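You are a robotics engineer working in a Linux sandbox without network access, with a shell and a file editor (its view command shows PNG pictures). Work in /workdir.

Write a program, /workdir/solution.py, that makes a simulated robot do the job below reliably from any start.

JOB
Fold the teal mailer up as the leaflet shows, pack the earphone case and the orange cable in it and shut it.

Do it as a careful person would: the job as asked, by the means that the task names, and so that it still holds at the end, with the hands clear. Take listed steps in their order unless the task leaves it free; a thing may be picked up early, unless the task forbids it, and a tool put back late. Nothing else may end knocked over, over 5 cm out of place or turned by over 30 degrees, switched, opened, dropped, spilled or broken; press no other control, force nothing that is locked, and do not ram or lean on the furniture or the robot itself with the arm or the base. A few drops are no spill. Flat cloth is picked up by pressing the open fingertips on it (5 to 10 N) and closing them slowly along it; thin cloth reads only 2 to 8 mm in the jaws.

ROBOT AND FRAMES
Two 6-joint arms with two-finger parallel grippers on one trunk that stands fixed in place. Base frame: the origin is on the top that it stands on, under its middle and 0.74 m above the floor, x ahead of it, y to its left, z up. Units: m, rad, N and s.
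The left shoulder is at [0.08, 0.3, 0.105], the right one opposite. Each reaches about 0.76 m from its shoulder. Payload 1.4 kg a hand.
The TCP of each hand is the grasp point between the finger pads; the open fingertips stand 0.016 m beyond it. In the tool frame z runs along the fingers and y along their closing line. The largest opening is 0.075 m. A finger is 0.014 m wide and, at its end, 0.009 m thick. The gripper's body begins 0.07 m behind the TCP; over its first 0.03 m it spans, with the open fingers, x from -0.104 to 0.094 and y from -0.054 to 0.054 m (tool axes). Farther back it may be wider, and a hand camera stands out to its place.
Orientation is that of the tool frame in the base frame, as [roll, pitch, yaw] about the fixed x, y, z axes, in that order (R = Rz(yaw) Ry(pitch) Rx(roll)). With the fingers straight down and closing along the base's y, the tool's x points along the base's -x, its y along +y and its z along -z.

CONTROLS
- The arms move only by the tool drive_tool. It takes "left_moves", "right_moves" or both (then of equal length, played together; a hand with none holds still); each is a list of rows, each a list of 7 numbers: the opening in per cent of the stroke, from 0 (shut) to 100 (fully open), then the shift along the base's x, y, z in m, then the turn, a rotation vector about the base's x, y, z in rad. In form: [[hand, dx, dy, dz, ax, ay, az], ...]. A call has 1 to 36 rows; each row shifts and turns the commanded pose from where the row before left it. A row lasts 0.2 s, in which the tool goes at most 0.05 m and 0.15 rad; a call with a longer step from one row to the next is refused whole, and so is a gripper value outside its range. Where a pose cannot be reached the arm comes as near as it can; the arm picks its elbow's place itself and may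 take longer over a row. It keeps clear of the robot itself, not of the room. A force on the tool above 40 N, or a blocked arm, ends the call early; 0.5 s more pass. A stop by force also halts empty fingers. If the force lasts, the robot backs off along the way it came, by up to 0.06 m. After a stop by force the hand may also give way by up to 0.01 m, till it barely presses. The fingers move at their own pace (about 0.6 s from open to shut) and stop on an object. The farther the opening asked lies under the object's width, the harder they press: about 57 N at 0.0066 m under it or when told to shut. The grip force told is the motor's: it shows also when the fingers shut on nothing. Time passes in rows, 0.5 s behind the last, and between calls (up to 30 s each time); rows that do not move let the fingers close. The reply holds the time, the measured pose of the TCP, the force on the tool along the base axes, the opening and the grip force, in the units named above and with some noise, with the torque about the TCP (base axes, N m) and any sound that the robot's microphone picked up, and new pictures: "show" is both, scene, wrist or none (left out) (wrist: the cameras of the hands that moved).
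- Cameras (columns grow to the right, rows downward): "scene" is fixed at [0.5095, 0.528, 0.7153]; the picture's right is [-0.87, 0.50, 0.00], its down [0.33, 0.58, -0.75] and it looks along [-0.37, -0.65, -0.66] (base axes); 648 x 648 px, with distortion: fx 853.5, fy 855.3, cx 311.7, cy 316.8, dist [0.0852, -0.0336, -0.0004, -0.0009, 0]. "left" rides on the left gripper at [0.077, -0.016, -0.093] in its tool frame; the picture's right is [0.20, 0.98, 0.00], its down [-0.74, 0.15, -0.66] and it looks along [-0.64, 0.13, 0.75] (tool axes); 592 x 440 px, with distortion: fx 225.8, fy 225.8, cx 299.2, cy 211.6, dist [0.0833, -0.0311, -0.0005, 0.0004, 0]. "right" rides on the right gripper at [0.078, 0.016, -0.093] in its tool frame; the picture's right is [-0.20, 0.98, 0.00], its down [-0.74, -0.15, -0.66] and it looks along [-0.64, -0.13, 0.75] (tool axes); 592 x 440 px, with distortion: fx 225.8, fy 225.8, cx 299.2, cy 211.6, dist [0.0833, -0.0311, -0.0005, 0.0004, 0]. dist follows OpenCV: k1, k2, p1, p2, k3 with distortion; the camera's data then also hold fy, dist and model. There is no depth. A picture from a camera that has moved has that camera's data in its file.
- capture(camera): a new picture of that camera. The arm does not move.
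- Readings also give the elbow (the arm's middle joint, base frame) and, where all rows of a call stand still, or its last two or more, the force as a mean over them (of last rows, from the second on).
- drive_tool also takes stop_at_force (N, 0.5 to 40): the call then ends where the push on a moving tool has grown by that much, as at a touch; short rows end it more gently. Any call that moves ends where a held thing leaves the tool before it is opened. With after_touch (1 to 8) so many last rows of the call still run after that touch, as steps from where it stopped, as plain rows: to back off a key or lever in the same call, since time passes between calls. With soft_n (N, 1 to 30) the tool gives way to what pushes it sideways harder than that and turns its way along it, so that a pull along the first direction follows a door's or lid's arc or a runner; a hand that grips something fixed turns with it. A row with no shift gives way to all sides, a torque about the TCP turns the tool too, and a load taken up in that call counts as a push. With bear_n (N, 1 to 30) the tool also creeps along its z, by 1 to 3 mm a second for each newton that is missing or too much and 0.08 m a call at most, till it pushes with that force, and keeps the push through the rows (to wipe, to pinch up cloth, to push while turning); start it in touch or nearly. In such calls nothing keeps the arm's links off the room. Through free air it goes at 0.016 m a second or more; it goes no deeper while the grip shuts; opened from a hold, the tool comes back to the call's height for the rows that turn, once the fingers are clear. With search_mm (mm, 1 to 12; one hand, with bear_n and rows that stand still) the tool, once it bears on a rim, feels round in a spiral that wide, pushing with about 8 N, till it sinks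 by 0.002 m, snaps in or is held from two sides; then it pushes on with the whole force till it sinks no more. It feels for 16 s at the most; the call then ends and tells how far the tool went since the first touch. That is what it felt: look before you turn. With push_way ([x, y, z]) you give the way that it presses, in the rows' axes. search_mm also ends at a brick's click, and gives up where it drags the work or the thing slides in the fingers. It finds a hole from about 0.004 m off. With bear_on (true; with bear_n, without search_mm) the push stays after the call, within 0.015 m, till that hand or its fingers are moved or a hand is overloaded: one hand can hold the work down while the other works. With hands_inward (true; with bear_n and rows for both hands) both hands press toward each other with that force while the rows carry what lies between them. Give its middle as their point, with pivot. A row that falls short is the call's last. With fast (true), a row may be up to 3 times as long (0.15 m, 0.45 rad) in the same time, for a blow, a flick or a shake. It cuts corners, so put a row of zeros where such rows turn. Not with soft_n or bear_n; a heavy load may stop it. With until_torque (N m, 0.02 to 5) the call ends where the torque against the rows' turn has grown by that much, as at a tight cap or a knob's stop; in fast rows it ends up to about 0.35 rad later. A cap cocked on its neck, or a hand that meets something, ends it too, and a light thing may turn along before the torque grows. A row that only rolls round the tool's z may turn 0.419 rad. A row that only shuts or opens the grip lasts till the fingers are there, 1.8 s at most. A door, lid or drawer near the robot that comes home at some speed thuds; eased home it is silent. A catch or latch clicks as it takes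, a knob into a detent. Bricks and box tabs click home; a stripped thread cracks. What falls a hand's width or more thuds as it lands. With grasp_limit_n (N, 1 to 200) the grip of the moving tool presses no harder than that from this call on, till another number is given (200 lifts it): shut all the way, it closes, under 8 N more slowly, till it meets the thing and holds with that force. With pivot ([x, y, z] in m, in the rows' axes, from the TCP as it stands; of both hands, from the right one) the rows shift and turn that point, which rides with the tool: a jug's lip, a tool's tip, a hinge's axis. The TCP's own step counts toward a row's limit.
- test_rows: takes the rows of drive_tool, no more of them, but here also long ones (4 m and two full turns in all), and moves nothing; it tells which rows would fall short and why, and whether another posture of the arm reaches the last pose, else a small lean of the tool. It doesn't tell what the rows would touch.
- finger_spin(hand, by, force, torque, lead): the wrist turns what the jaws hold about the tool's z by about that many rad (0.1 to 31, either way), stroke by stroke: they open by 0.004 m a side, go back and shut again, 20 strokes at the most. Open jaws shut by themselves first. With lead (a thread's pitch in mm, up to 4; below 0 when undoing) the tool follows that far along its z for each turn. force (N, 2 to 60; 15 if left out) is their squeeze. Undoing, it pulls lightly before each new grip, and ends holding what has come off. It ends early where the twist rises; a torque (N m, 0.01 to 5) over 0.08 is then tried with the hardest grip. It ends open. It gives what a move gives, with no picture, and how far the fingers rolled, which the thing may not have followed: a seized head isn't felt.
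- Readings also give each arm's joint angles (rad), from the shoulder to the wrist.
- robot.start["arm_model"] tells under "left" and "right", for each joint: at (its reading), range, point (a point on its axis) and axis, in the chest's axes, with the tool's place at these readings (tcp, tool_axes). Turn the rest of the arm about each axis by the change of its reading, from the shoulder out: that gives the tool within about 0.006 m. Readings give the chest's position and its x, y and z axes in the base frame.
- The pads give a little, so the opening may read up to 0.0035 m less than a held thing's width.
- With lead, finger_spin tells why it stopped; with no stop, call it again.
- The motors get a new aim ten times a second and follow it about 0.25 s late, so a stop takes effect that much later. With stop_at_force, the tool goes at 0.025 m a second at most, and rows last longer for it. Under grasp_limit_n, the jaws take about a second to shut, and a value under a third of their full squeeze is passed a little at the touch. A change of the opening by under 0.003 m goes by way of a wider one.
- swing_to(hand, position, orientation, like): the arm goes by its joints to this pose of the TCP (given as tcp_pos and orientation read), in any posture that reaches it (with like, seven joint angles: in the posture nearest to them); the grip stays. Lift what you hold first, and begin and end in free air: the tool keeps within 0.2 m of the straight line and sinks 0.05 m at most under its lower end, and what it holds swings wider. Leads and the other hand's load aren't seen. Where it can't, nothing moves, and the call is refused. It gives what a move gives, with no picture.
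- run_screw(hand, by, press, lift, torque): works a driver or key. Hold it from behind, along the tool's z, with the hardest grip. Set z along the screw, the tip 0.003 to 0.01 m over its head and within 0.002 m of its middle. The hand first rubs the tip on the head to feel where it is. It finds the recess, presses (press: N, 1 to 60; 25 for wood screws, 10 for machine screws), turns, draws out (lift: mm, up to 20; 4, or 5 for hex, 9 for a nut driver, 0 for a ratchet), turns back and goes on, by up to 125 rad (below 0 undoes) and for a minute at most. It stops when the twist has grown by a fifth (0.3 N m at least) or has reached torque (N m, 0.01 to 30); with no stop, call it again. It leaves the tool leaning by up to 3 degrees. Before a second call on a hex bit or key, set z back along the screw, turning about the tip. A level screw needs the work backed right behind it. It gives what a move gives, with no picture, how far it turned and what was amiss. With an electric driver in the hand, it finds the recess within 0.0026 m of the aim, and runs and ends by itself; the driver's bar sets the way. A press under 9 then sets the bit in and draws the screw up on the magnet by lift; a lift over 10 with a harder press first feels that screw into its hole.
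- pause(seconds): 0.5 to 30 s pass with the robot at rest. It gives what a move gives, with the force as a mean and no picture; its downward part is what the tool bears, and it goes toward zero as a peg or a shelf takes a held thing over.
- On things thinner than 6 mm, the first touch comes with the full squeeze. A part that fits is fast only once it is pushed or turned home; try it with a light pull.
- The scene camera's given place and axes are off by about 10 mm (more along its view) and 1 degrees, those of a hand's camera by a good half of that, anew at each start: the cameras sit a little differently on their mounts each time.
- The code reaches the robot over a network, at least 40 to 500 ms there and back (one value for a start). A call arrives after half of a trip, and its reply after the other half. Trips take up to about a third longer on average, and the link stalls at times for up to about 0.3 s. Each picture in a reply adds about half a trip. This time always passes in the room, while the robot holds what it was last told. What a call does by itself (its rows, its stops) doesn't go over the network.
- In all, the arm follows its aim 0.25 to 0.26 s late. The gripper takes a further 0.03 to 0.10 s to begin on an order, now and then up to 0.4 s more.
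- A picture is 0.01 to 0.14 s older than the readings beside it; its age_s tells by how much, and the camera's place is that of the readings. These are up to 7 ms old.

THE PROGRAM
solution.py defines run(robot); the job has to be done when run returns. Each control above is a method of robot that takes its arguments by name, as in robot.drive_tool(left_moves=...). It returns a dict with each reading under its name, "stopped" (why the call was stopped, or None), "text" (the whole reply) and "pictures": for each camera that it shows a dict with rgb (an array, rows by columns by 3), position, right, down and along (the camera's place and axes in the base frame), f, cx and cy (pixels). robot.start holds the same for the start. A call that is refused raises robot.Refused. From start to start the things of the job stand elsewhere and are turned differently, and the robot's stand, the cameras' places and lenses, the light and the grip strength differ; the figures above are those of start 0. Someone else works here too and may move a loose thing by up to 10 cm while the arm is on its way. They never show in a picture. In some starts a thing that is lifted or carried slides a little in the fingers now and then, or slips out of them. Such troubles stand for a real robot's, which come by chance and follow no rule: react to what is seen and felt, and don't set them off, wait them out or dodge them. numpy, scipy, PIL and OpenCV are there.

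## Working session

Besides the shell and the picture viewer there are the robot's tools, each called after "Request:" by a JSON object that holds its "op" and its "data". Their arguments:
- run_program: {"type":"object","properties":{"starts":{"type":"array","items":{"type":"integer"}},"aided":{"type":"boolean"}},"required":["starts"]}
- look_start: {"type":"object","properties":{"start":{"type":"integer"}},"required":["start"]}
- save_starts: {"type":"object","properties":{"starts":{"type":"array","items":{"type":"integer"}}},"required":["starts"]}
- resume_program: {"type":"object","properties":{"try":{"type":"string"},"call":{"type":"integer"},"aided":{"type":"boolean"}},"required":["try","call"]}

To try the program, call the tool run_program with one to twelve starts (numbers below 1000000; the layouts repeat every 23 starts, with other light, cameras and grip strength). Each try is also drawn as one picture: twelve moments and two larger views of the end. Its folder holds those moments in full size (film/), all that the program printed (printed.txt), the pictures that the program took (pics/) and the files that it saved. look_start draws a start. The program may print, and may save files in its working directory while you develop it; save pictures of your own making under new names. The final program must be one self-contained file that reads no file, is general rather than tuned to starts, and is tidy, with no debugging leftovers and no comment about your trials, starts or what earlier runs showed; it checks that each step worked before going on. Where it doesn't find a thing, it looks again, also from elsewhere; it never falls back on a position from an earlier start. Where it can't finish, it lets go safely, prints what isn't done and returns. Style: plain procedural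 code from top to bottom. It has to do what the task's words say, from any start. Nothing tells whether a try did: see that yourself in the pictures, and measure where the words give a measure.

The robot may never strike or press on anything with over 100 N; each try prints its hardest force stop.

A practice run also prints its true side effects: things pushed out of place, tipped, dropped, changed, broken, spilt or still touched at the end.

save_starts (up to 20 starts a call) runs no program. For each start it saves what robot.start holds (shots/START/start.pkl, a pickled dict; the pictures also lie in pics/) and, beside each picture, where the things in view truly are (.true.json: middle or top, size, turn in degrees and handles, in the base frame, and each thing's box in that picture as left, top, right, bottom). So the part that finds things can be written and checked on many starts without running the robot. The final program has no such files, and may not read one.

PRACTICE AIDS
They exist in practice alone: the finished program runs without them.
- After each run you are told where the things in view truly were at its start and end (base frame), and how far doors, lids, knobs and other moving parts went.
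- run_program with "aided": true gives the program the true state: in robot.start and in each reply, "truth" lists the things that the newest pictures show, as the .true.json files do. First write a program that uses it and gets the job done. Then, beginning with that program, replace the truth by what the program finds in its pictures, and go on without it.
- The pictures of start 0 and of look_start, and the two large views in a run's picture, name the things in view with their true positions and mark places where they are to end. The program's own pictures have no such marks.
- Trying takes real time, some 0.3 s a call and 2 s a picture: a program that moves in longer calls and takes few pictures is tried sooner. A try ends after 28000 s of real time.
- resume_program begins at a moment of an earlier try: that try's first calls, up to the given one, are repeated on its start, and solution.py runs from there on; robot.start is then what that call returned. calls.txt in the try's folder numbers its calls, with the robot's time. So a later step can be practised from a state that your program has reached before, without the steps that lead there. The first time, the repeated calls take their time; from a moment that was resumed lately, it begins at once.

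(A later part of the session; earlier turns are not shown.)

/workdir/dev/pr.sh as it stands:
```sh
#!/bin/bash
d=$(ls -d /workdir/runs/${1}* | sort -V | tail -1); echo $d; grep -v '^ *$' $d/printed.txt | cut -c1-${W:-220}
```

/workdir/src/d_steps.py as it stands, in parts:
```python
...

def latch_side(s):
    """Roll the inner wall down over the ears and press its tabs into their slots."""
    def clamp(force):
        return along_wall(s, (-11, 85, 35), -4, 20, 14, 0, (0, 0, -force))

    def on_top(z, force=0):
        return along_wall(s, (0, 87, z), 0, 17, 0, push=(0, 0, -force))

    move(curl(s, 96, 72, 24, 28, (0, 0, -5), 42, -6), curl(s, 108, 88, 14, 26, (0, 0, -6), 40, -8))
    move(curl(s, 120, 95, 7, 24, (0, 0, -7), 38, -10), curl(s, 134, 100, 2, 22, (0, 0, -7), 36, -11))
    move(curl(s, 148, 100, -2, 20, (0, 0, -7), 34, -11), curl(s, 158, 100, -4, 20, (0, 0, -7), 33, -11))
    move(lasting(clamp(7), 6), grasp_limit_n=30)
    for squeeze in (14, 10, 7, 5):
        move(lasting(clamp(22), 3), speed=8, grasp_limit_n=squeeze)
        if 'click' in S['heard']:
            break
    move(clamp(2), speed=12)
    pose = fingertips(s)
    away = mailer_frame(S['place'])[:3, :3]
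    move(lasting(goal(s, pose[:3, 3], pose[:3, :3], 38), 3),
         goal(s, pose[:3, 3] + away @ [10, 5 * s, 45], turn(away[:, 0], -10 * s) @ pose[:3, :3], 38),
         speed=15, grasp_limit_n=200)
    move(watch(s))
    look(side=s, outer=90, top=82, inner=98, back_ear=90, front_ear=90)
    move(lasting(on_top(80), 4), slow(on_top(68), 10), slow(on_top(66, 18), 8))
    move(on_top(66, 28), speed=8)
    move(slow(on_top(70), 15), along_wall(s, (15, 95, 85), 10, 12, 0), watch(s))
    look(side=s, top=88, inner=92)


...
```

Request:
{"op": "run_program", "data": {"starts": [16,4,9,3,12,20], "aided": true}}

```text
start 16: the program ran to its end; ended at 469 s after 241 calls; force stops 0; side effects: none; picture: runs/076_start16/film.png
truly, at the start (base frame, m): teal mailer middle [0.182, -0.076, 0.002], turned 77.0 degrees; earphone case middle [0.148, 0.215, 0.01], turned 98.0 degrees; teal mailer inside top [0.179, -0.075, 0.003], turned 77.0 degrees; orange cable middle [0.228, -0.438, 0.009], turned 178.0 degrees; yellow cloth middle [0.181, -0.615, 0.006]; teal mailer right inner wall middle [0.226, 0.113, 0.002], turned to 0.0 degrees (shut 90.0, open 0.0); blue towel middle [-0.093, -0.617, 0.01]; teal mailer right wall top middle [0.218, 0.08, 0.002], turned to 0.0 degrees (shut 90.0, open 0.0); teal mailer left inner wall middle [0.139, -0.265, 0.002], turned to 0.0 degrees (shut 90.0, open 0.0); teal mailer right front ear middle [0.292, 0.017, 0.002], turned to -0.0 degrees (shut 90.0, open 0.0); teal mailer right outer wall middle [0.21, 0.046, 0.002], turned to -0.0 degrees (shut 90.0, open 0.0); teal mailer left wall top middle [0.147, -0.232, 0.002], turned to 0.0 degrees (shut 90.0, open 0.0); teal mailer left front ear middle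 [0.241, -0.207, 0.002], turned to -0.0 degrees (shut 90.0, open 0.0); teal mailer left outer wall middle [0.155, -0.198, 0.002], turned to -0.0 degrees (shut 90.0, open 0.0); teal mailer right back ear middle [0.123, 0.056, 0.002], turned to 0.0 degrees (shut 90.0, open 0.0); teal mailer left back ear middle [0.072, -0.169, 0.002], turned to 0.0 degrees (shut 90.0, open 0.0)
truly, at the end (base frame, m): teal mailer middle [0.287, 0.018, 0.002], turned 110.0 degrees; teal mailer inside top [0.284, 0.017, 0.003], turned 110.0 degrees; orange cable middle [0.228, -0.438, 0.009], turned 178.0 degrees; teal mailer left lid wing middle [0.258, -0.103, 0.119], turned to 14.8 degrees (shut 90.0, open 0.0); teal mailer right inner wall middle [0.246, 0.135, 0.074], turned to 32.6 degrees (shut 90.0, open 0.0); teal mailer left inner wall middle [0.325, -0.088, 0.067], turned to 55.8 degrees (shut 90.0, open 0.0); teal mailer left wall top middle [0.334, -0.113, 0.048], turned to 49.9 degrees (shut 90.0, open 0.0); teal mailer right wall top middle [0.24, 0.152, 0.046], turned to 52.1 degrees (shut 90.0, open 0.0); teal mailer right front ear middle [0.29, 0.11, 0.033], turned to 99.4 degrees (shut 90.0, open 0.0); teal mailer right outer wall middle [0.248, 0.129, 0.022], turned to 40.2 degrees (shut 90.0, open 0.0); teal mailer left back ear middle [0.284, -0.083, 0.035], turned to 80.2 degrees (shut 90.0, open 0.0); teal mailer left outer wall middle [0.327, -0.092, 0.023], turned to 42.4 degrees (shut 90.0, open 0.0); teal mailer right lid wing middle [0.182, 0.092, 0.118], turned to 0.0 degrees (shut 90.0, open 0.0); teal mailer left front ear middle [0.348, -0.051, 0.033], turned to 99.9 degrees (shut 90.0, open 0.0); teal mailer front wall middle [0.342, 0.038, 0.033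], turned to 86.8 degrees (shut 90.0, open 0.0); teal mailer right back ear middle [0.18, 0.098, 0.029], turned to -33.4 degrees (shut 90.0, open 0.0)
truly, parts that move: teal mailer right inner wall turns from 90 (shut) to 0 (open) degrees: 0 at the start, -0.1 to 63.8 on the way, 32.6 at the end; teal mailer right wall top turns from 90 (shut) to 0 (open) degrees: 0 at the start, 0 to 99.3 on the way, 52.1 at the end; teal mailer left inner wall turns from 90 (shut) to 0 (open) degrees: 0 at the start, 0 to 100.7 on the way, 55.8 at the end; teal mailer right front ear turns from 90 (shut) to 0 (open) degrees: -0 at the start, -41.4 to 168.3 on the way, 99.4 at the end; teal mailer right outer wall turns from 90 (shut) to 0 (open) degrees: -0 at the start, -0.1 to 90.6 on the way, 40.2 at the end; teal mailer left wall top turns from 90 (shut) to 0 (open) degrees: 0 at the start, 0 to 91 on the way, 49.9 at the end; teal mailer left front ear turns from 90 (shut) to 0 (open) degrees: -0 at the start, -35.1 to 171.4 on the way, 99.9 at the end; teal mailer left outer wall turns from 90 (shut) to 0 (open) degrees: -0 at the start, -0 to 90.9 on the way, 42.4 at the end

start 4: the program ran to its end; ended at 568 s after 240 calls; force stops 0; side effects: none; picture: runs/076_start4/film.png
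truly, at the start (base frame, m): teal mailer middle [0.212, -0.09, 0.002], turned 70.0 degrees; earphone case middle [0.141, 0.194, 0.01], turned 129.0 degrees; teal mailer inside top [0.209, -0.089, 0.003], turned 70.0 degrees; orange cable middle [0.242, -0.416, 0.009], turned -162.0 degrees; yellow cloth middle [0.181, -0.615, 0.006]; teal mailer right inner wall middle [0.279, 0.092, 0.002], turned to 0.0 degrees (shut 90.0, open 0.0); teal mailer right wall top middle [0.267, 0.06, 0.002], turned to 0.0 degrees (shut 90.0, open 0.0); blue towel middle [-0.093, -0.617, 0.01]; teal mailer right outer wall middle [0.255, 0.027, 0.002], turned to -0.0 degrees (shut 90.0, open 0.0); teal mailer right front ear middle [0.333, -0.012, 0.002], turned to -0.0 degrees (shut 90.0, open 0.0); teal mailer right back ear middle [0.171, 0.047, 0.002], turned to 0.0 degrees (shut 90.0, open 0.0); teal mailer left inner wall middle [0.145, -0.273, 0.002], turned to 0.0 degrees (shut 90.0, open 0.0); teal mailer right lid wing middle [0.085, 0.069, 0.002], turned to 0.0 degrees (shut 90.0, open 0.0); teal mailer left wall top middle [0.157, -0.24, 0.002], turned to 0.0 degrees (shut 90.0, open 0.0); teal mailer left front ear middle [0.254, -0.228, 0.002], turned to -0.0 degrees (shut 90.0, open 0.0); teal mailer left outer wall middle [0.169, -0.208, 0.002], turned to -0.0 degrees (shut 90.0, open 0.0)
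truly, at the end (base frame, m): teal mailer middle [0.283, 0.022, 0.002], turned 104.0 degrees; earphone case middle [0.221, 0.295, 0.01], turned 101.0 degrees; orange cable middle [0.242, -0.416, 0.009], turned -162.0 degrees; teal mailer right inner wall middle [0.251, 0.147, 0.076], turned to 29.5 degrees (shut 90.0, open 0.0); teal mailer left lid wing middle [0.253, -0.085, 0.122], turned to 49.5 degrees (shut 90.0, open 0.0); teal mailer left wall top middle [0.317, -0.112, 0.049], turned to 56.7 degrees (shut 90.0, open 0.0); teal mailer left inner wall middle [0.31, -0.084, 0.066], turned to 54.4 degrees (shut 90.0, open 0.0); teal mailer right wall top middle [0.248, 0.16, 0.045], turned to 46.6 degrees (shut 90.0, open 0.0); teal mailer right front ear middle [0.293, 0.112, 0.032], turned to 102.3 degrees (shut 90.0, open 0.0); teal mailer right outer wall middle [0.254, 0.136, 0.022], turned to 40.0 degrees (shut 90.0, open 0.0); teal mailer left outer wall middle [0.312, -0.091, 0.024], turned to 43.0 degrees (shut 90.0, open 0.0); teal mailer right lid wing middle [0.186, 0.107, 0.119], turned to -0.4 degrees (shut 90.0, open 0.0); teal mailer left front ear middle [0.335, -0.056, 0.033], turned to 92.5 degrees (shut 90.0, open 0.0); teal mailer left back ear middle [0.225, -0.092, 0.029], turned to -74.1 degrees (shut 90.0, open 0.0); teal mailer front wall middle [0.338, 0.036, 0.033], turned to 90.1 degrees (shut 90.0, open 0.0); teal mailer right back ear middle [0.183, 0.11, 0.029], turned to -36.3 degrees (shut 90.0, open 0.0)
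truly, parts that move: teal mailer right inner wall turns from 90 (shut) to 0 (open) degrees: 0 at the start, 0 to 60.8 on the way, 29.5 at the end; teal mailer right wall top turns from 90 (shut) to 0 (open) degrees: 0 at the start, 0 to 99 on the way, 46.6 at the end; teal mailer right outer wall turns from 90 (shut) to 0 (open) degrees: -0 at the start, -0.1 to 90.6 on the way, 40 at the end; teal mailer right front ear turns from 90 (shut) to 0 (open) degrees: -0 at the start, -42.1 to 172 on the way, 102.3 at the end; teal mailer right back ear turns from 90 (shut) to 0 (open) degrees: 0 at the start, -71.1 to 1.3 on the way, -36.3 at the end; teal mailer left inner wall turns from 90 (shut) to 0 (open) degrees: 0 at the start, 0 to 94.2 on the way, 54.4 at the end; teal mailer right lid wing turns from 90 (shut) to 0 (open) degrees: 0 at the start, -0.5 to 0 on the way, -0.4 at the end; teal mailer left wall top turns from 90 (shut) to 0 (open) degrees: 0 at the start, 0 to 99.3 on the way, 56.7 at the end

start 9: the program ran to its end; ended at 495 s after 242 calls; force stops 0; side effects: none; picture: runs/076_start9/film.png
truly, at the start (base frame, m): teal mailer middle [0.25, -0.163, 0.002], turned 95.0 degrees; earphone case middle [0.128, 0.187, 0.01], turned 129.0 degrees; teal mailer inside top [0.246, -0.163, 0.003], turned 95.0 degrees; orange cable middle [0.155, -0.442, 0.009], turned 168.0 degrees; teal mailer left front ear middle [0.347, -0.27, 0.002], turned to -0.0 degrees (shut 90.0, open 0.0); teal mailer left wall top middle [0.264, -0.322, 0.002], turned to 0.0 degrees (shut 90.0, open 0.0); teal mailer left outer wall middle [0.261, -0.288, 0.002], turned to -0.0 degrees (shut 90.0, open 0.0); teal mailer left inner wall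 middle [0.268, -0.356, 0.002], turned to 0.0 degrees (shut 90.0, open 0.0); teal mailer front wall middle [0.337, -0.155, 0.002], turned to 0.0 degrees (shut 90.0, open 0.0); teal mailer left back ear middle [0.174, -0.286, 0.002], turned to 0.0 degrees (shut 90.0, open 0.0); teal mailer right front ear middle [0.325, -0.041, 0.002], turned to -0.0 degrees (shut 90.0, open 0.0); teal mailer back wall middle [0.162, -0.171, 0.002], turned to -0.0 degrees (shut 90.0, open 0.0); teal mailer right inner wall middle [0.232, 0.03, 0.002], turned to 0.0 degrees (shut 90.0, open 0.0); teal mailer left lid wing middle [0.085, -0.284, 0.002], turned to 0.0 degrees (shut 90.0, open 0.0); teal mailer lid middle [0.076, -0.179, 0.002], turned to -0.0 degrees (shut 90.0, open 0.0); yellow cloth middle [0.181, -0.615, 0.006]
truly, at the end (base frame, m): teal mailer middle [0.318, 0.015, 0.002], turned 104.0 degrees; earphone case middle [0.242, 0.293, 0.01], turned 101.0 degrees; orange cable middle [0.155, -0.442, 0.009], turned 168.0 degrees; teal mailer left lid wing middle [0.289, -0.101, 0.12], turned to 7.5 degrees (shut 90.0, open 0.0); teal mailer right inner wall middle [0.287, 0.141, 0.077], turned to 26.8 degrees (shut 90.0, open 0.0); teal mailer left inner wall middle [0.349, -0.109, 0.078], turned to 34.9 degrees (shut 90.0, open 0.0); teal mailer right wall top middle [0.284, 0.152, 0.045], turned to 45.7 degrees (shut 90.0, open 0.0); teal mailer left wall top middle [0.352, -0.122, 0.047], turned to 39.9 degrees (shut 90.0, open 0.0); teal mailer right front ear middle [0.327, 0.11, 0.032], turned to 89.5 degrees (shut 90.0, open 0.0); teal mailer right lid wing middle [0.235, 0.102, 0.12], turned to 0.0 degrees (shut 90.0, open 0.0); teal mailer right outer wall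 middle [0.29, 0.129, 0.022], turned to 39.8 degrees (shut 90.0, open 0.0); teal mailer left outer wall middle [0.347, -0.099, 0.023], turned to 41.8 degrees (shut 90.0, open 0.0); teal mailer left back ear middle [0.309, -0.081, 0.032], turned to 89.0 degrees (shut 90.0, open 0.0); teal mailer right back ear middle [0.265, 0.096, 0.032], turned to 84.2 degrees (shut 90.0, open 0.0); teal mailer left front ear middle [0.371, -0.065, 0.032], turned to 89.3 degrees (shut 90.0, open 0.0); teal mailer lid middle [0.261, 0.0, 0.119], turned to -0.8 degrees (shut 90.0, open 0.0)
truly, parts that move: teal mailer left front ear turns from 90 (shut) to 0 (open) degrees: -0 at the start, -35.9 to 169.4 on the way, 89.3 at the end; teal mailer left wall top turns from 90 (shut) to 0 (open) degrees: 0 at the start, 0 to 89.3 on the way, 39.9 at the end; teal mailer left outer wall turns from 90 (shut) to 0 (open) degrees: -0 at the start, -0.1 to 91 on the way, 41.8 at the end; teal mailer left inner wall turns from 90 (shut) to 0 (open) degrees: 0 at the start, 0 to 76.5 on the way, 34.9 at the end; teal mailer front wall turns from 90 (shut) to 0 (open) degrees: 0 at the start, -2 to 150.2 on the way, 89.8 at the end; teal mailer left back ear turns from 90 (shut) to 0 (open) degrees: 0 at the start, -68.7 to 151.3 on the way, 89 at the end; teal mailer right front ear turns from 90 (shut) to 0 (open) degrees: -0 at the start, -41.5 to 165.7 on the way, 89.5 at the end; teal mailer back wall turns from 90 (shut) to 0 (open) degrees: -0 at the start, -0.8 to 159.7 on the way, 89.8 at the end

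start 3: the program ran to its end; ended at 469 s after 240 calls; force stops 0; side effects: none; picture: runs/076_start3/film.png
truly, at the start (base frame, m): teal mailer middle [0.227, -0.077, 0.002], turned 86.0 degrees; earphone case middle [0.152, 0.198, 0.01], turned 94.0 degrees; teal mailer inside top [0.223, -0.077, 0.003], turned 86.0 degrees; orange cable middle [0.21, -0.423, 0.009], turned -168.0 degrees; yellow cloth middle [0.181, -0.615, 0.006]; teal mailer right inner wall middle [0.241, 0.116, 0.002], turned to 0.0 degrees (shut 90.0, open 0.0); teal mailer left inner wall middle [0.213, -0.271, 0.002], turned to 0.0 degrees (shut 90.0, open 0.0); teal mailer right wall top middle [0.239, 0.082, 0.002], turned to 0.0 degrees (shut 90.0, open 0.0); teal mailer right front ear middle [0.322, 0.031, 0.002], turned to -0.0 degrees (shut 90.0, open 0.0); blue towel middle [-0.093, -0.617, 0.01]; teal mailer left wall top middle [0.215, -0.237, 0.002], turned to 0.0 degrees (shut 90.0, open 0.0); teal mailer right outer wall middle [0.236, 0.047, 0.002], turned to -0.0 degrees (shut 90.0, open 0.0); teal mailer left outer wall middle [0.218, -0.202, 0.002], turned to -0.0 degrees (shut 90.0, open 0.0); teal mailer left back ear middle [0.132, -0.186, 0.002], turned to 0.0 degrees (shut 90.0, open 0.0); teal mailer left front ear middle [0.305, -0.198, 0.002], turned to -0.0 degrees (shut 90.0, open 0.0); teal mailer right back ear middle [0.149, 0.044, 0.002], turned to 0.0 degrees (shut 90.0, open 0.0)
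truly, at the end (base frame, m): teal mailer middle [0.299, 0.018, 0.003], turned 91.0 degrees; earphone case middle [0.235, 0.289, 0.01], turned 103.0 degrees; orange cable middle [0.21, -0.423, 0.009], turned -168.0 degrees; teal mailer right inner wall middle [0.297, 0.133, 0.068], turned to 46.9 degrees (shut 90.0, open 0.0); teal mailer left inner wall middle [0.302, -0.107, 0.079], turned to 28.7 degrees (shut 90.0, open 0.0); teal mailer right wall top middle [0.297, 0.158, 0.046], turned to 56.0 degrees (shut 90.0, open 0.0); teal mailer left wall top middle [0.302, -0.123, 0.049], turned to 49.5 degrees (shut 90.0, open 0.0); teal mailer right lid wing middle [0.22, 0.123, 0.118], turned to 0.0 degrees (shut 90.0, open 0.0); teal mailer left lid wing middle [0.242, -0.079, 0.123], turned to 51.5 degrees (shut 90.0, open 0.0); teal mailer right front ear middle [0.331, 0.107, 0.033], turned to 93.1 degrees (shut 90.0, open 0.0); teal mailer right outer wall middle [0.297, 0.135, 0.022], turned to 41.1 degrees (shut 90.0, open 0.0); teal mailer left outer wall middle [0.301, -0.099, 0.025], turned to 40.9 degrees (shut 90.0, open 0.0); teal mailer left front ear middle [0.335, -0.071, 0.035], turned to 90.3 degrees (shut 90.0, open 0.0); teal mailer right back ear middle [0.223, 0.128, 0.029], turned to -32.2 degrees (shut 90.0, open 0.0); teal mailer left back ear middle [0.218, -0.085, 0.03], turned to -63.3 degrees (shut 90.0, open 0.0); teal mailer lid middle [0.222, 0.018, 0.119], turned to -0.8 degrees (shut 90.0, open 0.0)
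truly, parts that move: teal mailer right inner wall turns from 90 (shut) to 0 (open) degrees: 0 at the start, 0 to 82.4 on the way, 46.9 at the end; teal mailer left inner wall turns from 90 (shut) to 0 (open) degrees: 0 at the start, 0 to 60.2 on the way, 28.7 at the end; teal mailer right wall top turns from 90 (shut) to 0 (open) degrees: 0 at the start, 0 to 98.6 on the way, 56 at the end; teal mailer right front ear turns from 90 (shut) to 0 (open) degrees: -0 at the start, -43.7 to 172 on the way, 93.1 at the end; teal mailer left wall top turns from 90 (shut) to 0 (open) degrees: 0 at the start, 0 to 99.5 on the way, 49.5 at the end; teal mailer right outer wall turns from 90 (shut) to 0 (open) degrees: -0 at the start, -0.1 to 90.6 on the way, 41.1 at the end; teal mailer left outer wall turns from 90 (shut) to 0 (open) degrees: -0 at the start, -0 to 90.9 on the way, 40.9 at the end; teal mailer left back ear turns from 90 (shut) to 0 (open) degrees: 0 at the start, -140 to 0 on the way, -63.3 at the end

start 12: the program ran to its end; ended at 476 s after 238 calls; force stops 0; side effects: none; picture: runs/076_start12/film.png
truly, at the start (base frame, m): teal mailer middle [0.22, -0.061, 0.002], turned 79.0 degrees; earphone case middle [0.196, 0.227, 0.01], turned 74.0 degrees; teal mailer inside top [0.216, -0.061, 0.003], turned 79.0 degrees; orange cable middle [0.254, -0.411, 0.009], turned -178.0 degrees; yellow cloth middle [0.181, -0.615, 0.006]; teal mailer right front ear middle [0.327, 0.035, 0.002], turned to -0.0 degrees (shut 90.0, open 0.0); teal mailer left inner wall middle [0.184, -0.252, 0.002], turned to 0.0 degrees (shut 90.0, open 0.0); teal mailer right outer wall middle [0.243, 0.061, 0.002], turned to -0.0 degrees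 (shut 90.0, open 0.0); blue towel middle [-0.093, -0.617, 0.01]; teal mailer left wall top middle [0.19, -0.218, 0.002], turned to 0.0 degrees (shut 90.0, open 0.0); teal mailer right back ear middle [0.156, 0.068, 0.002], turned to 0.0 degrees (shut 90.0, open 0.0); teal mailer left outer wall middle [0.197, -0.184, 0.002], turned to -0.0 degrees (shut 90.0, open 0.0); teal mailer left front ear middle [0.284, -0.191, 0.002], turned to -0.0 degrees (shut 90.0, open 0.0); teal mailer left back ear middle [0.113, -0.158, 0.002], turned to 0.0 degrees (shut 90.0, open 0.0); teal mailer front wall middle [0.306, -0.078, 0.002], turned to 0.0 degrees (shut 90.0, open 0.0); teal mailer right lid wing middle [0.068, 0.075, 0.002], turned to 0.0 degrees (shut 90.0, open 0.0)
truly, at the end (base frame, m): teal mailer middle [0.289, 0.011, 0.002], turned 105.0 degrees; earphone case middle [0.239, 0.288, 0.01], turned 99.0 degrees; orange cable middle [0.254, -0.411, 0.009], turned -178.0 degrees; teal mailer right inner wall middle [0.256, 0.135, 0.076], turned to 28.7 degrees (shut 90.0, open 0.0); teal mailer left lid wing middle [0.257, -0.098, 0.123], turned to 47.0 degrees (shut 90.0, open 0.0); teal mailer left wall top middle [0.326, -0.125, 0.049], turned to 53.8 degrees (shut 90.0, open 0.0); teal mailer left inner wall middle [0.319, -0.099, 0.068], turned to 54.1 degrees (shut 90.0, open 0.0); teal mailer right wall top middle [0.253, 0.148, 0.045], turned to 47.5 degrees (shut 90.0, open 0.0); teal mailer right front ear middle [0.299, 0.103, 0.033], turned to 98.3 degrees (shut 90.0, open 0.0); teal mailer left outer wall middle [0.32, -0.102, 0.024], turned to 41.1 degrees (shut 90.0, open 0.0); teal mailer right outer wall middle [0.259, 0.124, 0.022], turned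 to 40.1 degrees (shut 90.0, open 0.0); teal mailer left front ear middle [0.344, -0.063, 0.035], turned to 99.4 degrees (shut 90.0, open 0.0); teal mailer right lid wing middle [0.189, 0.094, 0.118], turned to -0.4 degrees (shut 90.0, open 0.0); teal mailer left back ear middle [0.234, -0.108, 0.03], turned to -65.5 degrees (shut 90.0, open 0.0); teal mailer front wall middle [0.345, 0.026, 0.034], turned to 87.2 degrees (shut 90.0, open 0.0); teal mailer right back ear middle [0.189, 0.099, 0.029], turned to -32.9 degrees (shut 90.0, open 0.0)
truly, parts that move: teal mailer right front ear turns from 90 (shut) to 0 (open) degrees: -0 at the start, -42.8 to 166.8 on the way, 98.3 at the end; teal mailer left inner wall turns from 90 (shut) to 0 (open) degrees: 0 at the start, 0 to 93.6 on the way, 54.1 at the end; teal mailer right outer wall turns from 90 (shut) to 0 (open) degrees: -0 at the start, -0.1 to 90.5 on the way, 40.1 at the end; teal mailer left wall top turns from 90 (shut) to 0 (open) degrees: 0 at the start, 0 to 94.9 on the way, 53.8 at the end; teal mailer right back ear turns from 90 (shut) to 0 (open) degrees: 0 at the start, -70.4 to 1.4 on the way, -32.9 at the end; teal mailer left outer wall turns from 90 (shut) to 0 (open) degrees: -0 at the start, -0 to 91.1 on the way, 41.1 at the end; teal mailer left front ear turns from 90 (shut) to 0 (open) degrees: -0 at the start, -36.7 to 171.7 on the way, 99.4 at the end; teal mailer left back ear turns from 90 (shut) to 0 (open) degrees: 0 at the start, -140 to 0 on the way, -65.5 at the end

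start 20: the program ran to its end; ended at 492 s after 235 calls; force stops 0; side effects: none; picture: runs/076_start20/film.png
truly, at the start (base frame, m): teal mailer middle [0.191, -0.044, 0.002], turned 64.0 degrees; earphone case middle [0.157, 0.198, 0.01], turned 109.0 degrees; teal mailer inside top [0.187, -0.043, 0.003], turned 64.0 degrees; orange cable middle [0.184, -0.409, 0.009], turned 170.0 degrees; yellow cloth middle [0.181, -0.615, 0.006]; teal mailer right inner wall middle [0.275, 0.131, 0.002], turned to 0.0 degrees (shut 90.0, open 0.0); teal mailer right outer wall middle [0.245, 0.068, 0.002], turned to -0.0 degrees (shut 90.0, open 0.0); teal mailer right front ear middle [0.319, 0.022, 0.002], turned to -0.0 degrees (shut 90.0, open 0.0); blue towel middle [-0.093, -0.617, 0.01]; teal mailer left inner wall middle [0.107, -0.219, 0.002], turned to 0.0 degrees (shut 90.0, open 0.0); teal mailer left front ear middle [0.219, -0.186, 0.002], turned to -0.0 degrees (shut 90.0, open 0.0); teal mailer left wall top middle [0.122, -0.188, 0.002], turned to 0.0 degrees (shut 90.0, open 0.0); teal mailer right lid wing middle [0.079, 0.126, 0.002], turned to 0.0 degrees (shut 90.0, open 0.0); teal mailer left outer wall middle [0.137, -0.157, 0.002], turned to -0.0 degrees (shut 90.0, open 0.0); teal mailer front wall middle [0.27, -0.082, 0.002], turned to 0.0 degrees (shut 90.0, open 0.0); teal mailer back wall middle [0.112, -0.006, 0.002], turned to -0.0 degrees (shut 90.0, open 0.0)
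truly, at the end (base frame, m): teal mailer middle [0.3, 0.013, 0.002], turned 90.0 degrees; earphone case middle [0.226, 0.292, 0.01], turned 100.0 degrees; orange cable middle [0.184, -0.409, 0.009], turned 170.0 degrees; teal mailer right inner wall middle [0.3, 0.127, 0.065], turned to 53.8 degrees (shut 90.0, open 0.0); teal mailer right wall top middle [0.3, 0.154, 0.046], turned to 54.3 degrees (shut 90.0, open 0.0); teal mailer right lid wing middle [0.235, 0.118, 0.12], turned to 0.0 degrees (shut 90.0, open 0.0); teal mailer left lid wing middle [0.239, -0.092, 0.12], turned to 8.9 degrees (shut 90.0, open 0.0); teal mailer left wall top middle [0.301, -0.077, 0.065], turned to 88.3 degrees (shut 90.0, open 0.0); teal mailer right outer wall middle [0.3, 0.13, 0.022], turned to 40.6 degrees (shut 90.0, open 0.0); teal mailer right front ear middle [0.333, 0.101, 0.032], turned to 94.9 degrees (shut 90.0, open 0.0); teal mailer right back ear middle [0.266, 0.104, 0.033], turned to 87.8 degrees (shut 90.0, open 0.0); teal mailer left outer wall middle [0.301, -0.081, 0.033], turned to 89.5 degrees (shut 90.0, open 0.0); teal mailer left front ear middle [0.333, -0.077, 0.032], turned to 89.5 degrees (shut 90.0, open 0.0); teal mailer left inner wall middle [0.301, -0.073, 0.034], turned to 91.0 degrees (shut 90.0, open 0.0); teal mailer left back ear middle [0.217, -0.082, 0.03], turned to -79.4 degrees (shut 90.0, open 0.0); teal mailer lid middle [0.235, 0.013, 0.119], turned to 0.3 degrees (shut 90.0, open 0.0)
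truly, parts that move: teal mailer right inner wall turns from 90 (shut) to 0 (open) degrees: 0 at the start, -0.1 to 94.5 on the way, 53.8 at the end; teal mailer right outer wall turns from 90 (shut) to 0 (open) degrees: -0 at the start, -0.1 to 90.6 on the way, 40.6 at the end; teal mailer right front ear turns from 90 (shut) to 0 (open) degrees: -0 at the start, -43.1 to 164.9 on the way, 94.9 at the end; teal mailer left inner wall turns from 90 (shut) to 0 (open) degrees: 0 at the start, 0 to 101.9 on the way, 91 at the end; teal mailer left front ear turns from 90 (shut) to 0 (open) degrees: -0 at the start, -37 to 169.9 on the way, 89.5 at the end; teal mailer left wall top turns from 90 (shut) to 0 (open) degrees: 0 at the start, 0 to 89.5 on the way, 88.3 at the end; teal mailer right lid wing turns from 90 (shut) to 0 (open) degrees: 0 at the start, 0 to 0 on the way, 0 at the end; teal mailer left outer wall turns from 90 (shut) to 0 (open) degrees: -0 at the start, -0 to 91.8 on the way, 89.5 at the end
```

```bash
cd /workdir; dev/pr.sh 076_start9 | sed -n '/== back/,/== sideR/p' | grep -v "release_front\|press_down" | sed 's/raise_/r_/; s/fold_//' | cut -c1-140; grep -h "LOOK set_back" runs/076*/printed.txt | cut -c1-140
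```

```text
== back 56
[57] r_back:16 l(105,61,30) e(1,1,5) w0 r(-161,-140,47) e(1,0,2) w75 | 327,30,0  
[58] r_back:18 l(102,60,-12) e(0,0,7) w0 | 329,30,0 tilt14 F=-2
[59] r_back:19 r(-162,-89,47) e(4,1,1) w75 | 330,30,0 tilt14 
[60] r_back:20 l(6,61,45) e(0,1,0) w0 | 329,30,0 tilt7 
[62] r_back:22 r(-99,-81,103) e(1,0,-1) w75 | 327,31,-1  B=52
[63] r_back:25 l(10,112,17) e(-2,1,1) w0 | 327,31,-1  
[65] r_back:27 r(47,-76,52) e(-8,-4,7) w75 | 338,31,4  B=142 EBl=-9 EBr=-9 F=178 L=12 Wr=27
[66] r_back:29 r(-82,-161,116) e(0,1,-2) w75 | 338,31,4  B=73 EBl=-1 EBr=0 F=-2 Wr=11
[67] r_back:31 l(18,165,123) e(-2,2,-2) w74 r(-2,-166,124) e(1,0,-1) w75 | 338,31,4  F=178
[71] LOOK r_back:32 338,31,4 B=72 F=178 Wr=11
== front 71
[72] r_front:8 l(-15,-14,26) e(0,1,1) w0 r(138,-52,20) e(0,-2,0) w0 | 338,31,4  F=-2 L=1
[74] r_front:11 r(127,-34,-21) e(17,1,7) w0 | 338,31,4  
[75] r_front:12 r(27,-36,25) e(13,-2,-5) w0 | 338,30,4  EFl=-14 EFr=-14 F=142
[76] push_home:4 r(28,-36,25) e(18,-2,4) w0 | 338,30,4  EFl=-17 EFr=-17
[77] push_home:4 r(25,-36,21) e(15,-2,0) w0 | 338,30,4  EFl=-23 EFr=-23 F=146
[78] push_home:4 r(21,-37,16) e(11,-3,-5) w0 | 338,30,4  EFl=-34 EFr=-34 F=149
[80] r_front:16 r(89,-33,93) e(0,1,0) w0 | 337,30,4  EFl=-22 EFr=-18 F=90
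[81] r_front:18 l(19,168,125) e(-1,2,0) w75 r(22,-164,122) e(1,0,-3) w75 | 338,30,4  
[85] LOOK r_front:20 338,30,4 B=72 EFl=-22 EFr=-18 F=89 Wr=11
== setback 85
[86] set_back:9 l(-2,124,27) e(0,2,2) w0 r(-97,-166,41) e(1,-1,-1) w0 | 338,30,4  
[88] set_back:12 r(-97,-62,41) e(1,-2,-1) w0 | 338,30,4  
[89] set_back:13 r(-23,-63,20) e(-13,-3,5) w0 | 339,30,4  B=144 EBl=-13 EBr=-13
[91] set_back:16 r(-89,-57,44) e(1,1,-2) w0 | 339,30,5  B=95 EBl=-33 EBr=-33 F=72 L=-0 Wr=8
[92] set_back:18 r(-45,-209,98) e(0,0,-2) w0 | 339,30,5  
[93] set_back:19 l(22,167,125) e(0,2,0) w75 r(17,-165,125) e(1,1,0) w75 | 339,30,5  
[97] LOOK set_back:20 339,30,5 B=95 EBl=-33 EBr=-33 EFl=-22 EFr=-18 F=72 Wr=8
== earsL 97
[98] grip_front:1 r(61,-43,22) e(0,1,0) w3 | 335,26,7  B=92 F=85
[99] ears:2 l(10,205,101) e(-2,1,1) w0 | 335,26,7  
[100] back_ear:5 l(-83,138,18) e(1,2,0) w0 | 335,26,7  
[101] back_ear:7 l(-26,77,22) e(-4,1,2) w0 | 339,22,7  B=78 EBl=116
[102] push_home:4 l(-35,67,20) e(0,3,0) w0 | 336,23,8  EBl=141
[104] back_ear:10 l(-11,167,50) e(-2,0,0) w0 | 335,23,7  EBl=84 EBr=-28
[105] front_ear:8 l(104,133,25) e(0,2,3) w0 | 335,23,7  
[106] front_ear:9 l(35,76,27) e(6,1,3) w0 | 335,23,8  EFl=146
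[107] push_home:4 l(40,67,25) e(-1,5,2) w0 | 335,23,7  EFl=162
[108] push_home:4 l(41,65,27) e(1,4,3) w0 | 336,24,7  EFl=166
[110] front_ear:12 l(21,137,37) e(-2,2,-3) w0 | 336,24,7  EFl=98
[111] front_ear:13 l(24,167,97) e(-1,2,-3) w0 | 336,24,7  
[113] ears:8 l(30,173,125) e(1,3,0) w75 r(19,-159,120) e(1,1,-5) w75 | 336,24,7  
[117] LOOK ears:9 336,24,7 B=78 EBl=84 EBr=-28 EFl=98 EFr=-18 F=85 Wr=9
== earsR 117
[118] grip_front:1 l(59,47,23) e(-1,1,1) w2 | 333,24,6  EFl=94
[119] ears:2 r(7,-199,100) e(0,1,0) w0 | 333,24,6  
[120] back_ear:5 r(-88,-135,14) e(-1,-2,-4) w0 | 333,25,6  EBr=-32
[121] back_ear:7 r(-24,-73,20) e(-1,1,1) w0 | 335,29,5  EBr=117
[122] push_home:4 r(-30,-66,21) e(8,-2,1) w0 | 334,30,5 tilt1 EBr=135 EFr=-16
[123] push_home:4 r(-32,-66,21) e(6,-2,1) w0 | 334,30,5 tilt1 B=75
[124] push_home:4 r(-42,-61,21) e(-6,1,0) w0 | 332,28,5  B=69 EBr=150
[126] back_ear:10 r(-11,-162,47) e(-1,2,-3) w0 | 332,27,5  B=74 EBr=90 EFr=-18
[127] front_ear:8 r(102,-127,24) e(1,3,2) w0 | 332,27,6  
[128] front_ear:9 r(39,-70,27) e(6,1,3) w0 | 327,26,5  EFr=155
[129] push_home:4 r(41,-62,25) e(-1,-3,1) w0 | 329,26,6  EFr=169
[131] front_ear:12 r(22,-133,36) e(-1,0,-4) w0 | 330,27,6  EFr=100
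[132] front_ear:13 r(23,-163,96) e(0,0,-4) w0 | 330,27,6  
[133] nudge_back:6 r(-89,-170,42) e(0,-1,0) w0 | 330,26,6  
[134] nudge_back:7 l(57,46,21) e(-4,7,-1) w2 r(-50,-65,58) e(9,-2,8) w0 | 332,28,8 tilt8 B=92 F=92
[136] nudge_back:9 l(59,46,21) e(1,4,-1) w2 r(-86,-62,45) e(1,1,-1) w0 | 335,27,7 tilt4 F=89
[137] nudge_back:10 r(-41,-212,99) e(-1,1,-1) w0 | 335,27,7 tilt3 
[139] ears:8 l(20,164,124) e(-1,1,-1) w75 r(21,-166,126) e(0,1,1) w75 | 335,26,7  
[143] LOOK ears:9 335,26,7 B=91 EBl=84 EBr=90 EFl=94 EFr=100 F=88 Wr=9
== sideR 143
[96] LOOK set_back:20 344,30,2 B=96 EBl=-35 EBr=-35 EFl=-22 EFr=-19 F=72 Wr=13
[99] LOOK set_back:20 356,22,1 B=95 EBl=-35 EBr=-35 EFl=-21 EFr=-18 F=72 Wr=11
[97] LOOK set_back:20 356,28,3 B=96 EBl=-37 EBr=-37 EFl=-22 EFr=-19 F=72 Wr=9
[97] LOOK set_back:20 340,25,0 B=94 EBl=-33 EBr=-33 EFl=-23 EFr=-19 F=72 Wr=16
[98] LOOK set_back:20 350,26,0 B=96 EBl=-36 EBr=-36 EFl=-22 EFr=-18 F=72 Wr=12
[97] LOOK set_back:20 339,30,5 B=95 EBl=-33 EBr=-33 EFl=-22 EFr=-18 F=72 Wr=8
```

```bash
cd /workdir; dev/pr.sh 076_start9 | sed -n '/== sideR/,$p' | grep -v "release_front\|press_down" | sed 's/raise_/r_/; s/fold_//;s/latch_side/la/' | cut -c1-140 | awk 'NR<=32 || (NR>36 && NR<50)'; dev/pr.sh 076_start20 | sed -n '/== sideR/,/== sideL/p' | grep "latch\|HEARD\|LOOK" | sed 's/raise_/r_/; s/fold_//;s/latch_side/la/' | cut -c1-140
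```

```text
== sideR 143
[144] grip_front:1 l(60,46,23) e(-1,1,1) w3 | 331,27,6  F=86
[145] carry:6 l(59,45,23) e(0,3,1) w3 r(4,-223,98) e(1,1,-2) w0 | 317,-14,0  B=89
[149] LOOK r_side:15 316,-15,0 B=89 EBl=84 EBr=90 EFl=94 EFr=99 F=85 Wr=9
[150] r_side:16 l(60,50,31) e(1,1,1) w3 r(18,-202,11) e(-1,-1,-4) w0 | 313,-13,-1 tilt9 Ol=9
[151] r_side:17 l(58,46,21) e(-1,3,-1) w3 | 314,-12,-1  Cr=5 Ir=4 Ol=1 Or=10
[152] r_side:18 r(6,-142,92) e(1,0,-4) w0 | 314,-12,-1  Or=60
[153] carry:6 l(60,47,23) e(0,3,1) w3 r(4,-138,94) e(0,1,-2) w0 | 295,-24,-12  Or=63
[157] LOOK r_side:20 295,-24,-12 B=89 Cr=6 EBl=84 EBr=90 EFl=94 EFr=99 F=86 Ir=5 Or=63 Wr=9
[158] r_side:21 l(57,48,20) e(0,3,-2) w3 r(2,-107,80) e(0,-1,-1) w75 | 295,-23,-13  B=80 Or=90
[159] r_side:23 r(2,-72,50) e(5,-1,-5) w60 | 295,-23,-13  Cr=67 EBr=95 Ir=24
[161] r_side:26 l(16,165,122) e(-1,1,-3) w75 | 295,-23,-13  
[165] LOOK r_side:27 295,-23,-13 B=81 Cr=70 EBl=84 EBr=96 EFl=94 EFr=102 F=86 Ir=20 Or=91 Wr=9
== latchR 165
[166] la:8 r(3,-74,45) e(10,2,-3) w46 g0 sum202.3 | 296,-19,-14  B=82 Cr=78 EBr=97 Ir=34
   STOP stopped in row 4 (right hand): the held thing left the tool; the commanded pose is now the measured one
[168] la:9 r(3,-81,42) e(12,10,3) w35 g0 sum217.6 | 302,-11,-17  B=83 Cr=88 EBr=89 EFr=94 F=88 Ir=42 Or=88
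   STOP stopped in row 4 (right hand): the held thing left the tool; the commanded pose is now the measured one
[170] la:10 r(6,-85,40) e(13,14,6) w24 g1 sum236.9 | 301,-11,-17  Cr=89 EFr=90 Ir=59
[171] la:11 r(6,-87,41) e(13,18,5) w15 g26 sum253.8 | 300,-11,-16  Cr=87 EBr=92 EFr=94 Ir=76 Or=90
[172] la:13 r(6,-87,38) e(14,18,3) w15 g16 sum253.8 | 300,-11,-16  
[173] la:13 r(6,-87,38) e(14,18,3) w15 g11 sum253.7 | 300,-11,-16  
[174] la:13 r(6,-87,38) e(14,18,3) w15 g11 sum253.7 | 300,-11,-16  
[175] la:13 r(6,-87,38) e(14,18,3) w15 g7 sum253.5 | 300,-11,-16  EBr=90
[176] la:16 r(5,-88,41) e(13,17,6) w15 g8 sum253.6 | 300,-11,-16  
[177] la:19 r(10,-97,76) e(0,-3,-10) w38 g0 sum161.6 | 299,-10,-12  Cr=55 EBr=87 EFr=89 Ir=47 Or=60
[178] la:22 r(18,-181,118) e(2,-2,-7) w75 g0 sum145.6 | 299,-10,-12  Cr=50 Ir=44 Or=52
[182] LOOK la:23 299,-10,-12 B=85 Cr=50 EBl=84 EBr=87 EFl=94 EFr=89 F=88 Ir=44 Or=52 Wr=9
[183] la:24 r(4,-91,61) e(4,-4,-5) w0 g37 sum171.5 | 299,-10,-12  B=85 Cr=62 Ir=55 Or=55
[184] la:25 r(5,-90,60) e(5,-3,-6) w0 g37 sum173.1 | 299,-10,-12  Cr=59 EBr=90 Ir=58
[185] la:26 r(17,-167,118) e(1,-1,-7) w75 g0 sum145.6 | 301,-10,-11  Cr=50 Ir=44 Or=52
[189] LOOK la:27 301,-10,-11 B=86 Cr=50 EBl=84 EBr=90 EFl=94 EFr=89 F=88 Ir=44 Or=52 Wr=9
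[196] r_side:16 l(20,204,15) e(-1,0,0) w0 r(61,-33,52) e(3,15,22) w2 | 327,6,4 tilt10 Cr=56 EBr=113 Ir=62 Or=78
[197] r_side:17 r(58,-27,39) e(1,16,17) w2 | 328,5,5 tilt6 Cl=5 Il=5 Ol=10
[198] r_side:18 l(11,146,95) e(2,2,-1) w0 | 328,5,5 tilt6 B=97 Cl=7 EBl=88 EBr=109 Ol=57
[199] carry:6 l(-19,153,95) e(0,1,-1) w0 r(56,-23,44) e(20,10,22) w2 | 320,17,13  B=91 Cl=5 Cr=58 EBr=92 Ir=59 Or=76
[203] LOOK r_side:20 320,17,13 B=91 Cl=5 Cr=58 EBl=87 EBr=91 EFl=94 EFr=89 F=91 Il=4 Ir=59 Ol=58 Or=76 Wr=9
[204] r_side:21 l(1,105,81) e(0,0,0) w75 r(61,-29,39) e(5,16,17) w2 | 321,17,14 tilt5 B=96 EBl=90 EBr=90 Ol=90
[205] r_side:23 l(-1,73,54) e(2,2,-1) w59 | 321,16,14 tilt5 Cl=68 Il=28
[207] r_side:26 r(39,-156,116) e(1,-2,-9) w75 | 322,9,6  Cr=39
[211] LOOK r_side:27 322,9,6 B=89 Cl=71 Cr=39 EBl=89 EBr=91 EFl=94 EFr=89 F=90 Il=22 Ir=34 Ol=86 Or=76 Wr=9
== latchL 211
[212] la:8 l(0,75,45) e(9,1,-3) w48 g0 sum201.2 | 323,7,6  Cl=89 Ol=90
[213] la:9 l(1,80,44) e(12,-7,5) w35 g0 sum215.0 | 330,2,11  Cl=99 Il=26 Or=41
   STOP stopped in row 4 (left hand): the held thing left the tool; the commanded pose is now the measured one
[146] LOOK r_side:15 323,-16,-1 B=88 EBl=90 EBr=-81 EFl=93 EFr=99 F=85 Wr=9
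[154] LOOK r_side:20 296,-22,-13 B=88 Cr=6 EBl=90 EBr=-81 EFl=93 EFr=99 F=85 Ir=5 Or=63 Wr=9
[162] LOOK r_side:27 296,-22,-13 B=87 Cr=82 EBl=90 EBr=-80 EFl=92 EFr=106 F=85 Ir=10 Or=92 Wr=9
== latchR 162
[163] la:8 r(-1,-74,46) e(7,2,-2) w46 g0 sum200.2 | 297,-18,-13  EFr=104 Ir=28
[165] la:9 r(-4,-81,28) e(10,3,-10) w35 g0 sum232.5 | 303,-17,-15  Cr=89 EFr=89 Ir=55 Or=88
[167] la:10 r(-3,-86,28) e(10,7,-6) w24 g2 sum248.8 | 303,-15,-15  EFr=93 Ir=69 Or=90
[168] la:11 r(-5,-90,29) e(13,15,-7) w13 g25 sum263.5 | 307,-12,-14  Cr=71 Ir=102
   HEARD click, click
[169] la:13 r(-1,-91,25) e(16,15,-10) w9 g13 sum270.7 | 306,-11,-14  Cr=80 EFr=90 F=83
[170] la:16 r(-5,-93,29) e(13,11,-7) w9 g13 sum270.7 | 305,-12,-13  
[171] la:19 r(5,-106,67) e(4,0,-7) w38 g0 sum268.8 | 307,-4,-11  Ir=100
[172] la:22 r(11,-185,123) e(4,1,-2) w75 g0 sum268.8 | 307,-4,-11  
[176] LOOK la:23 307,-4,-11 B=86 Cr=79 EBl=89 EBr=-80 EFl=92 EFr=90 F=83 Ir=100 Or=90 Wr=9
[177] la:24 r(8,-87,62) e(8,0,-4) w0 g35 sum268.9 | 307,-4,-11  Cr=84 Ir=95
[178] la:25 r(9,-87,61) e(9,0,-5) w0 g36 sum268.9 | 307,-4,-11  Cr=88 Ir=91
[179] la:26 r(24,-167,122) e(4,-2,-3) w75 g0 sum268.8 | 307,-4,-11  
[183] LOOK la:27 307,-4,-11 B=86 Cr=89 EBl=89 EBr=-80 EFl=92 EFr=89 F=84 Ir=90 Or=90 Wr=9
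```

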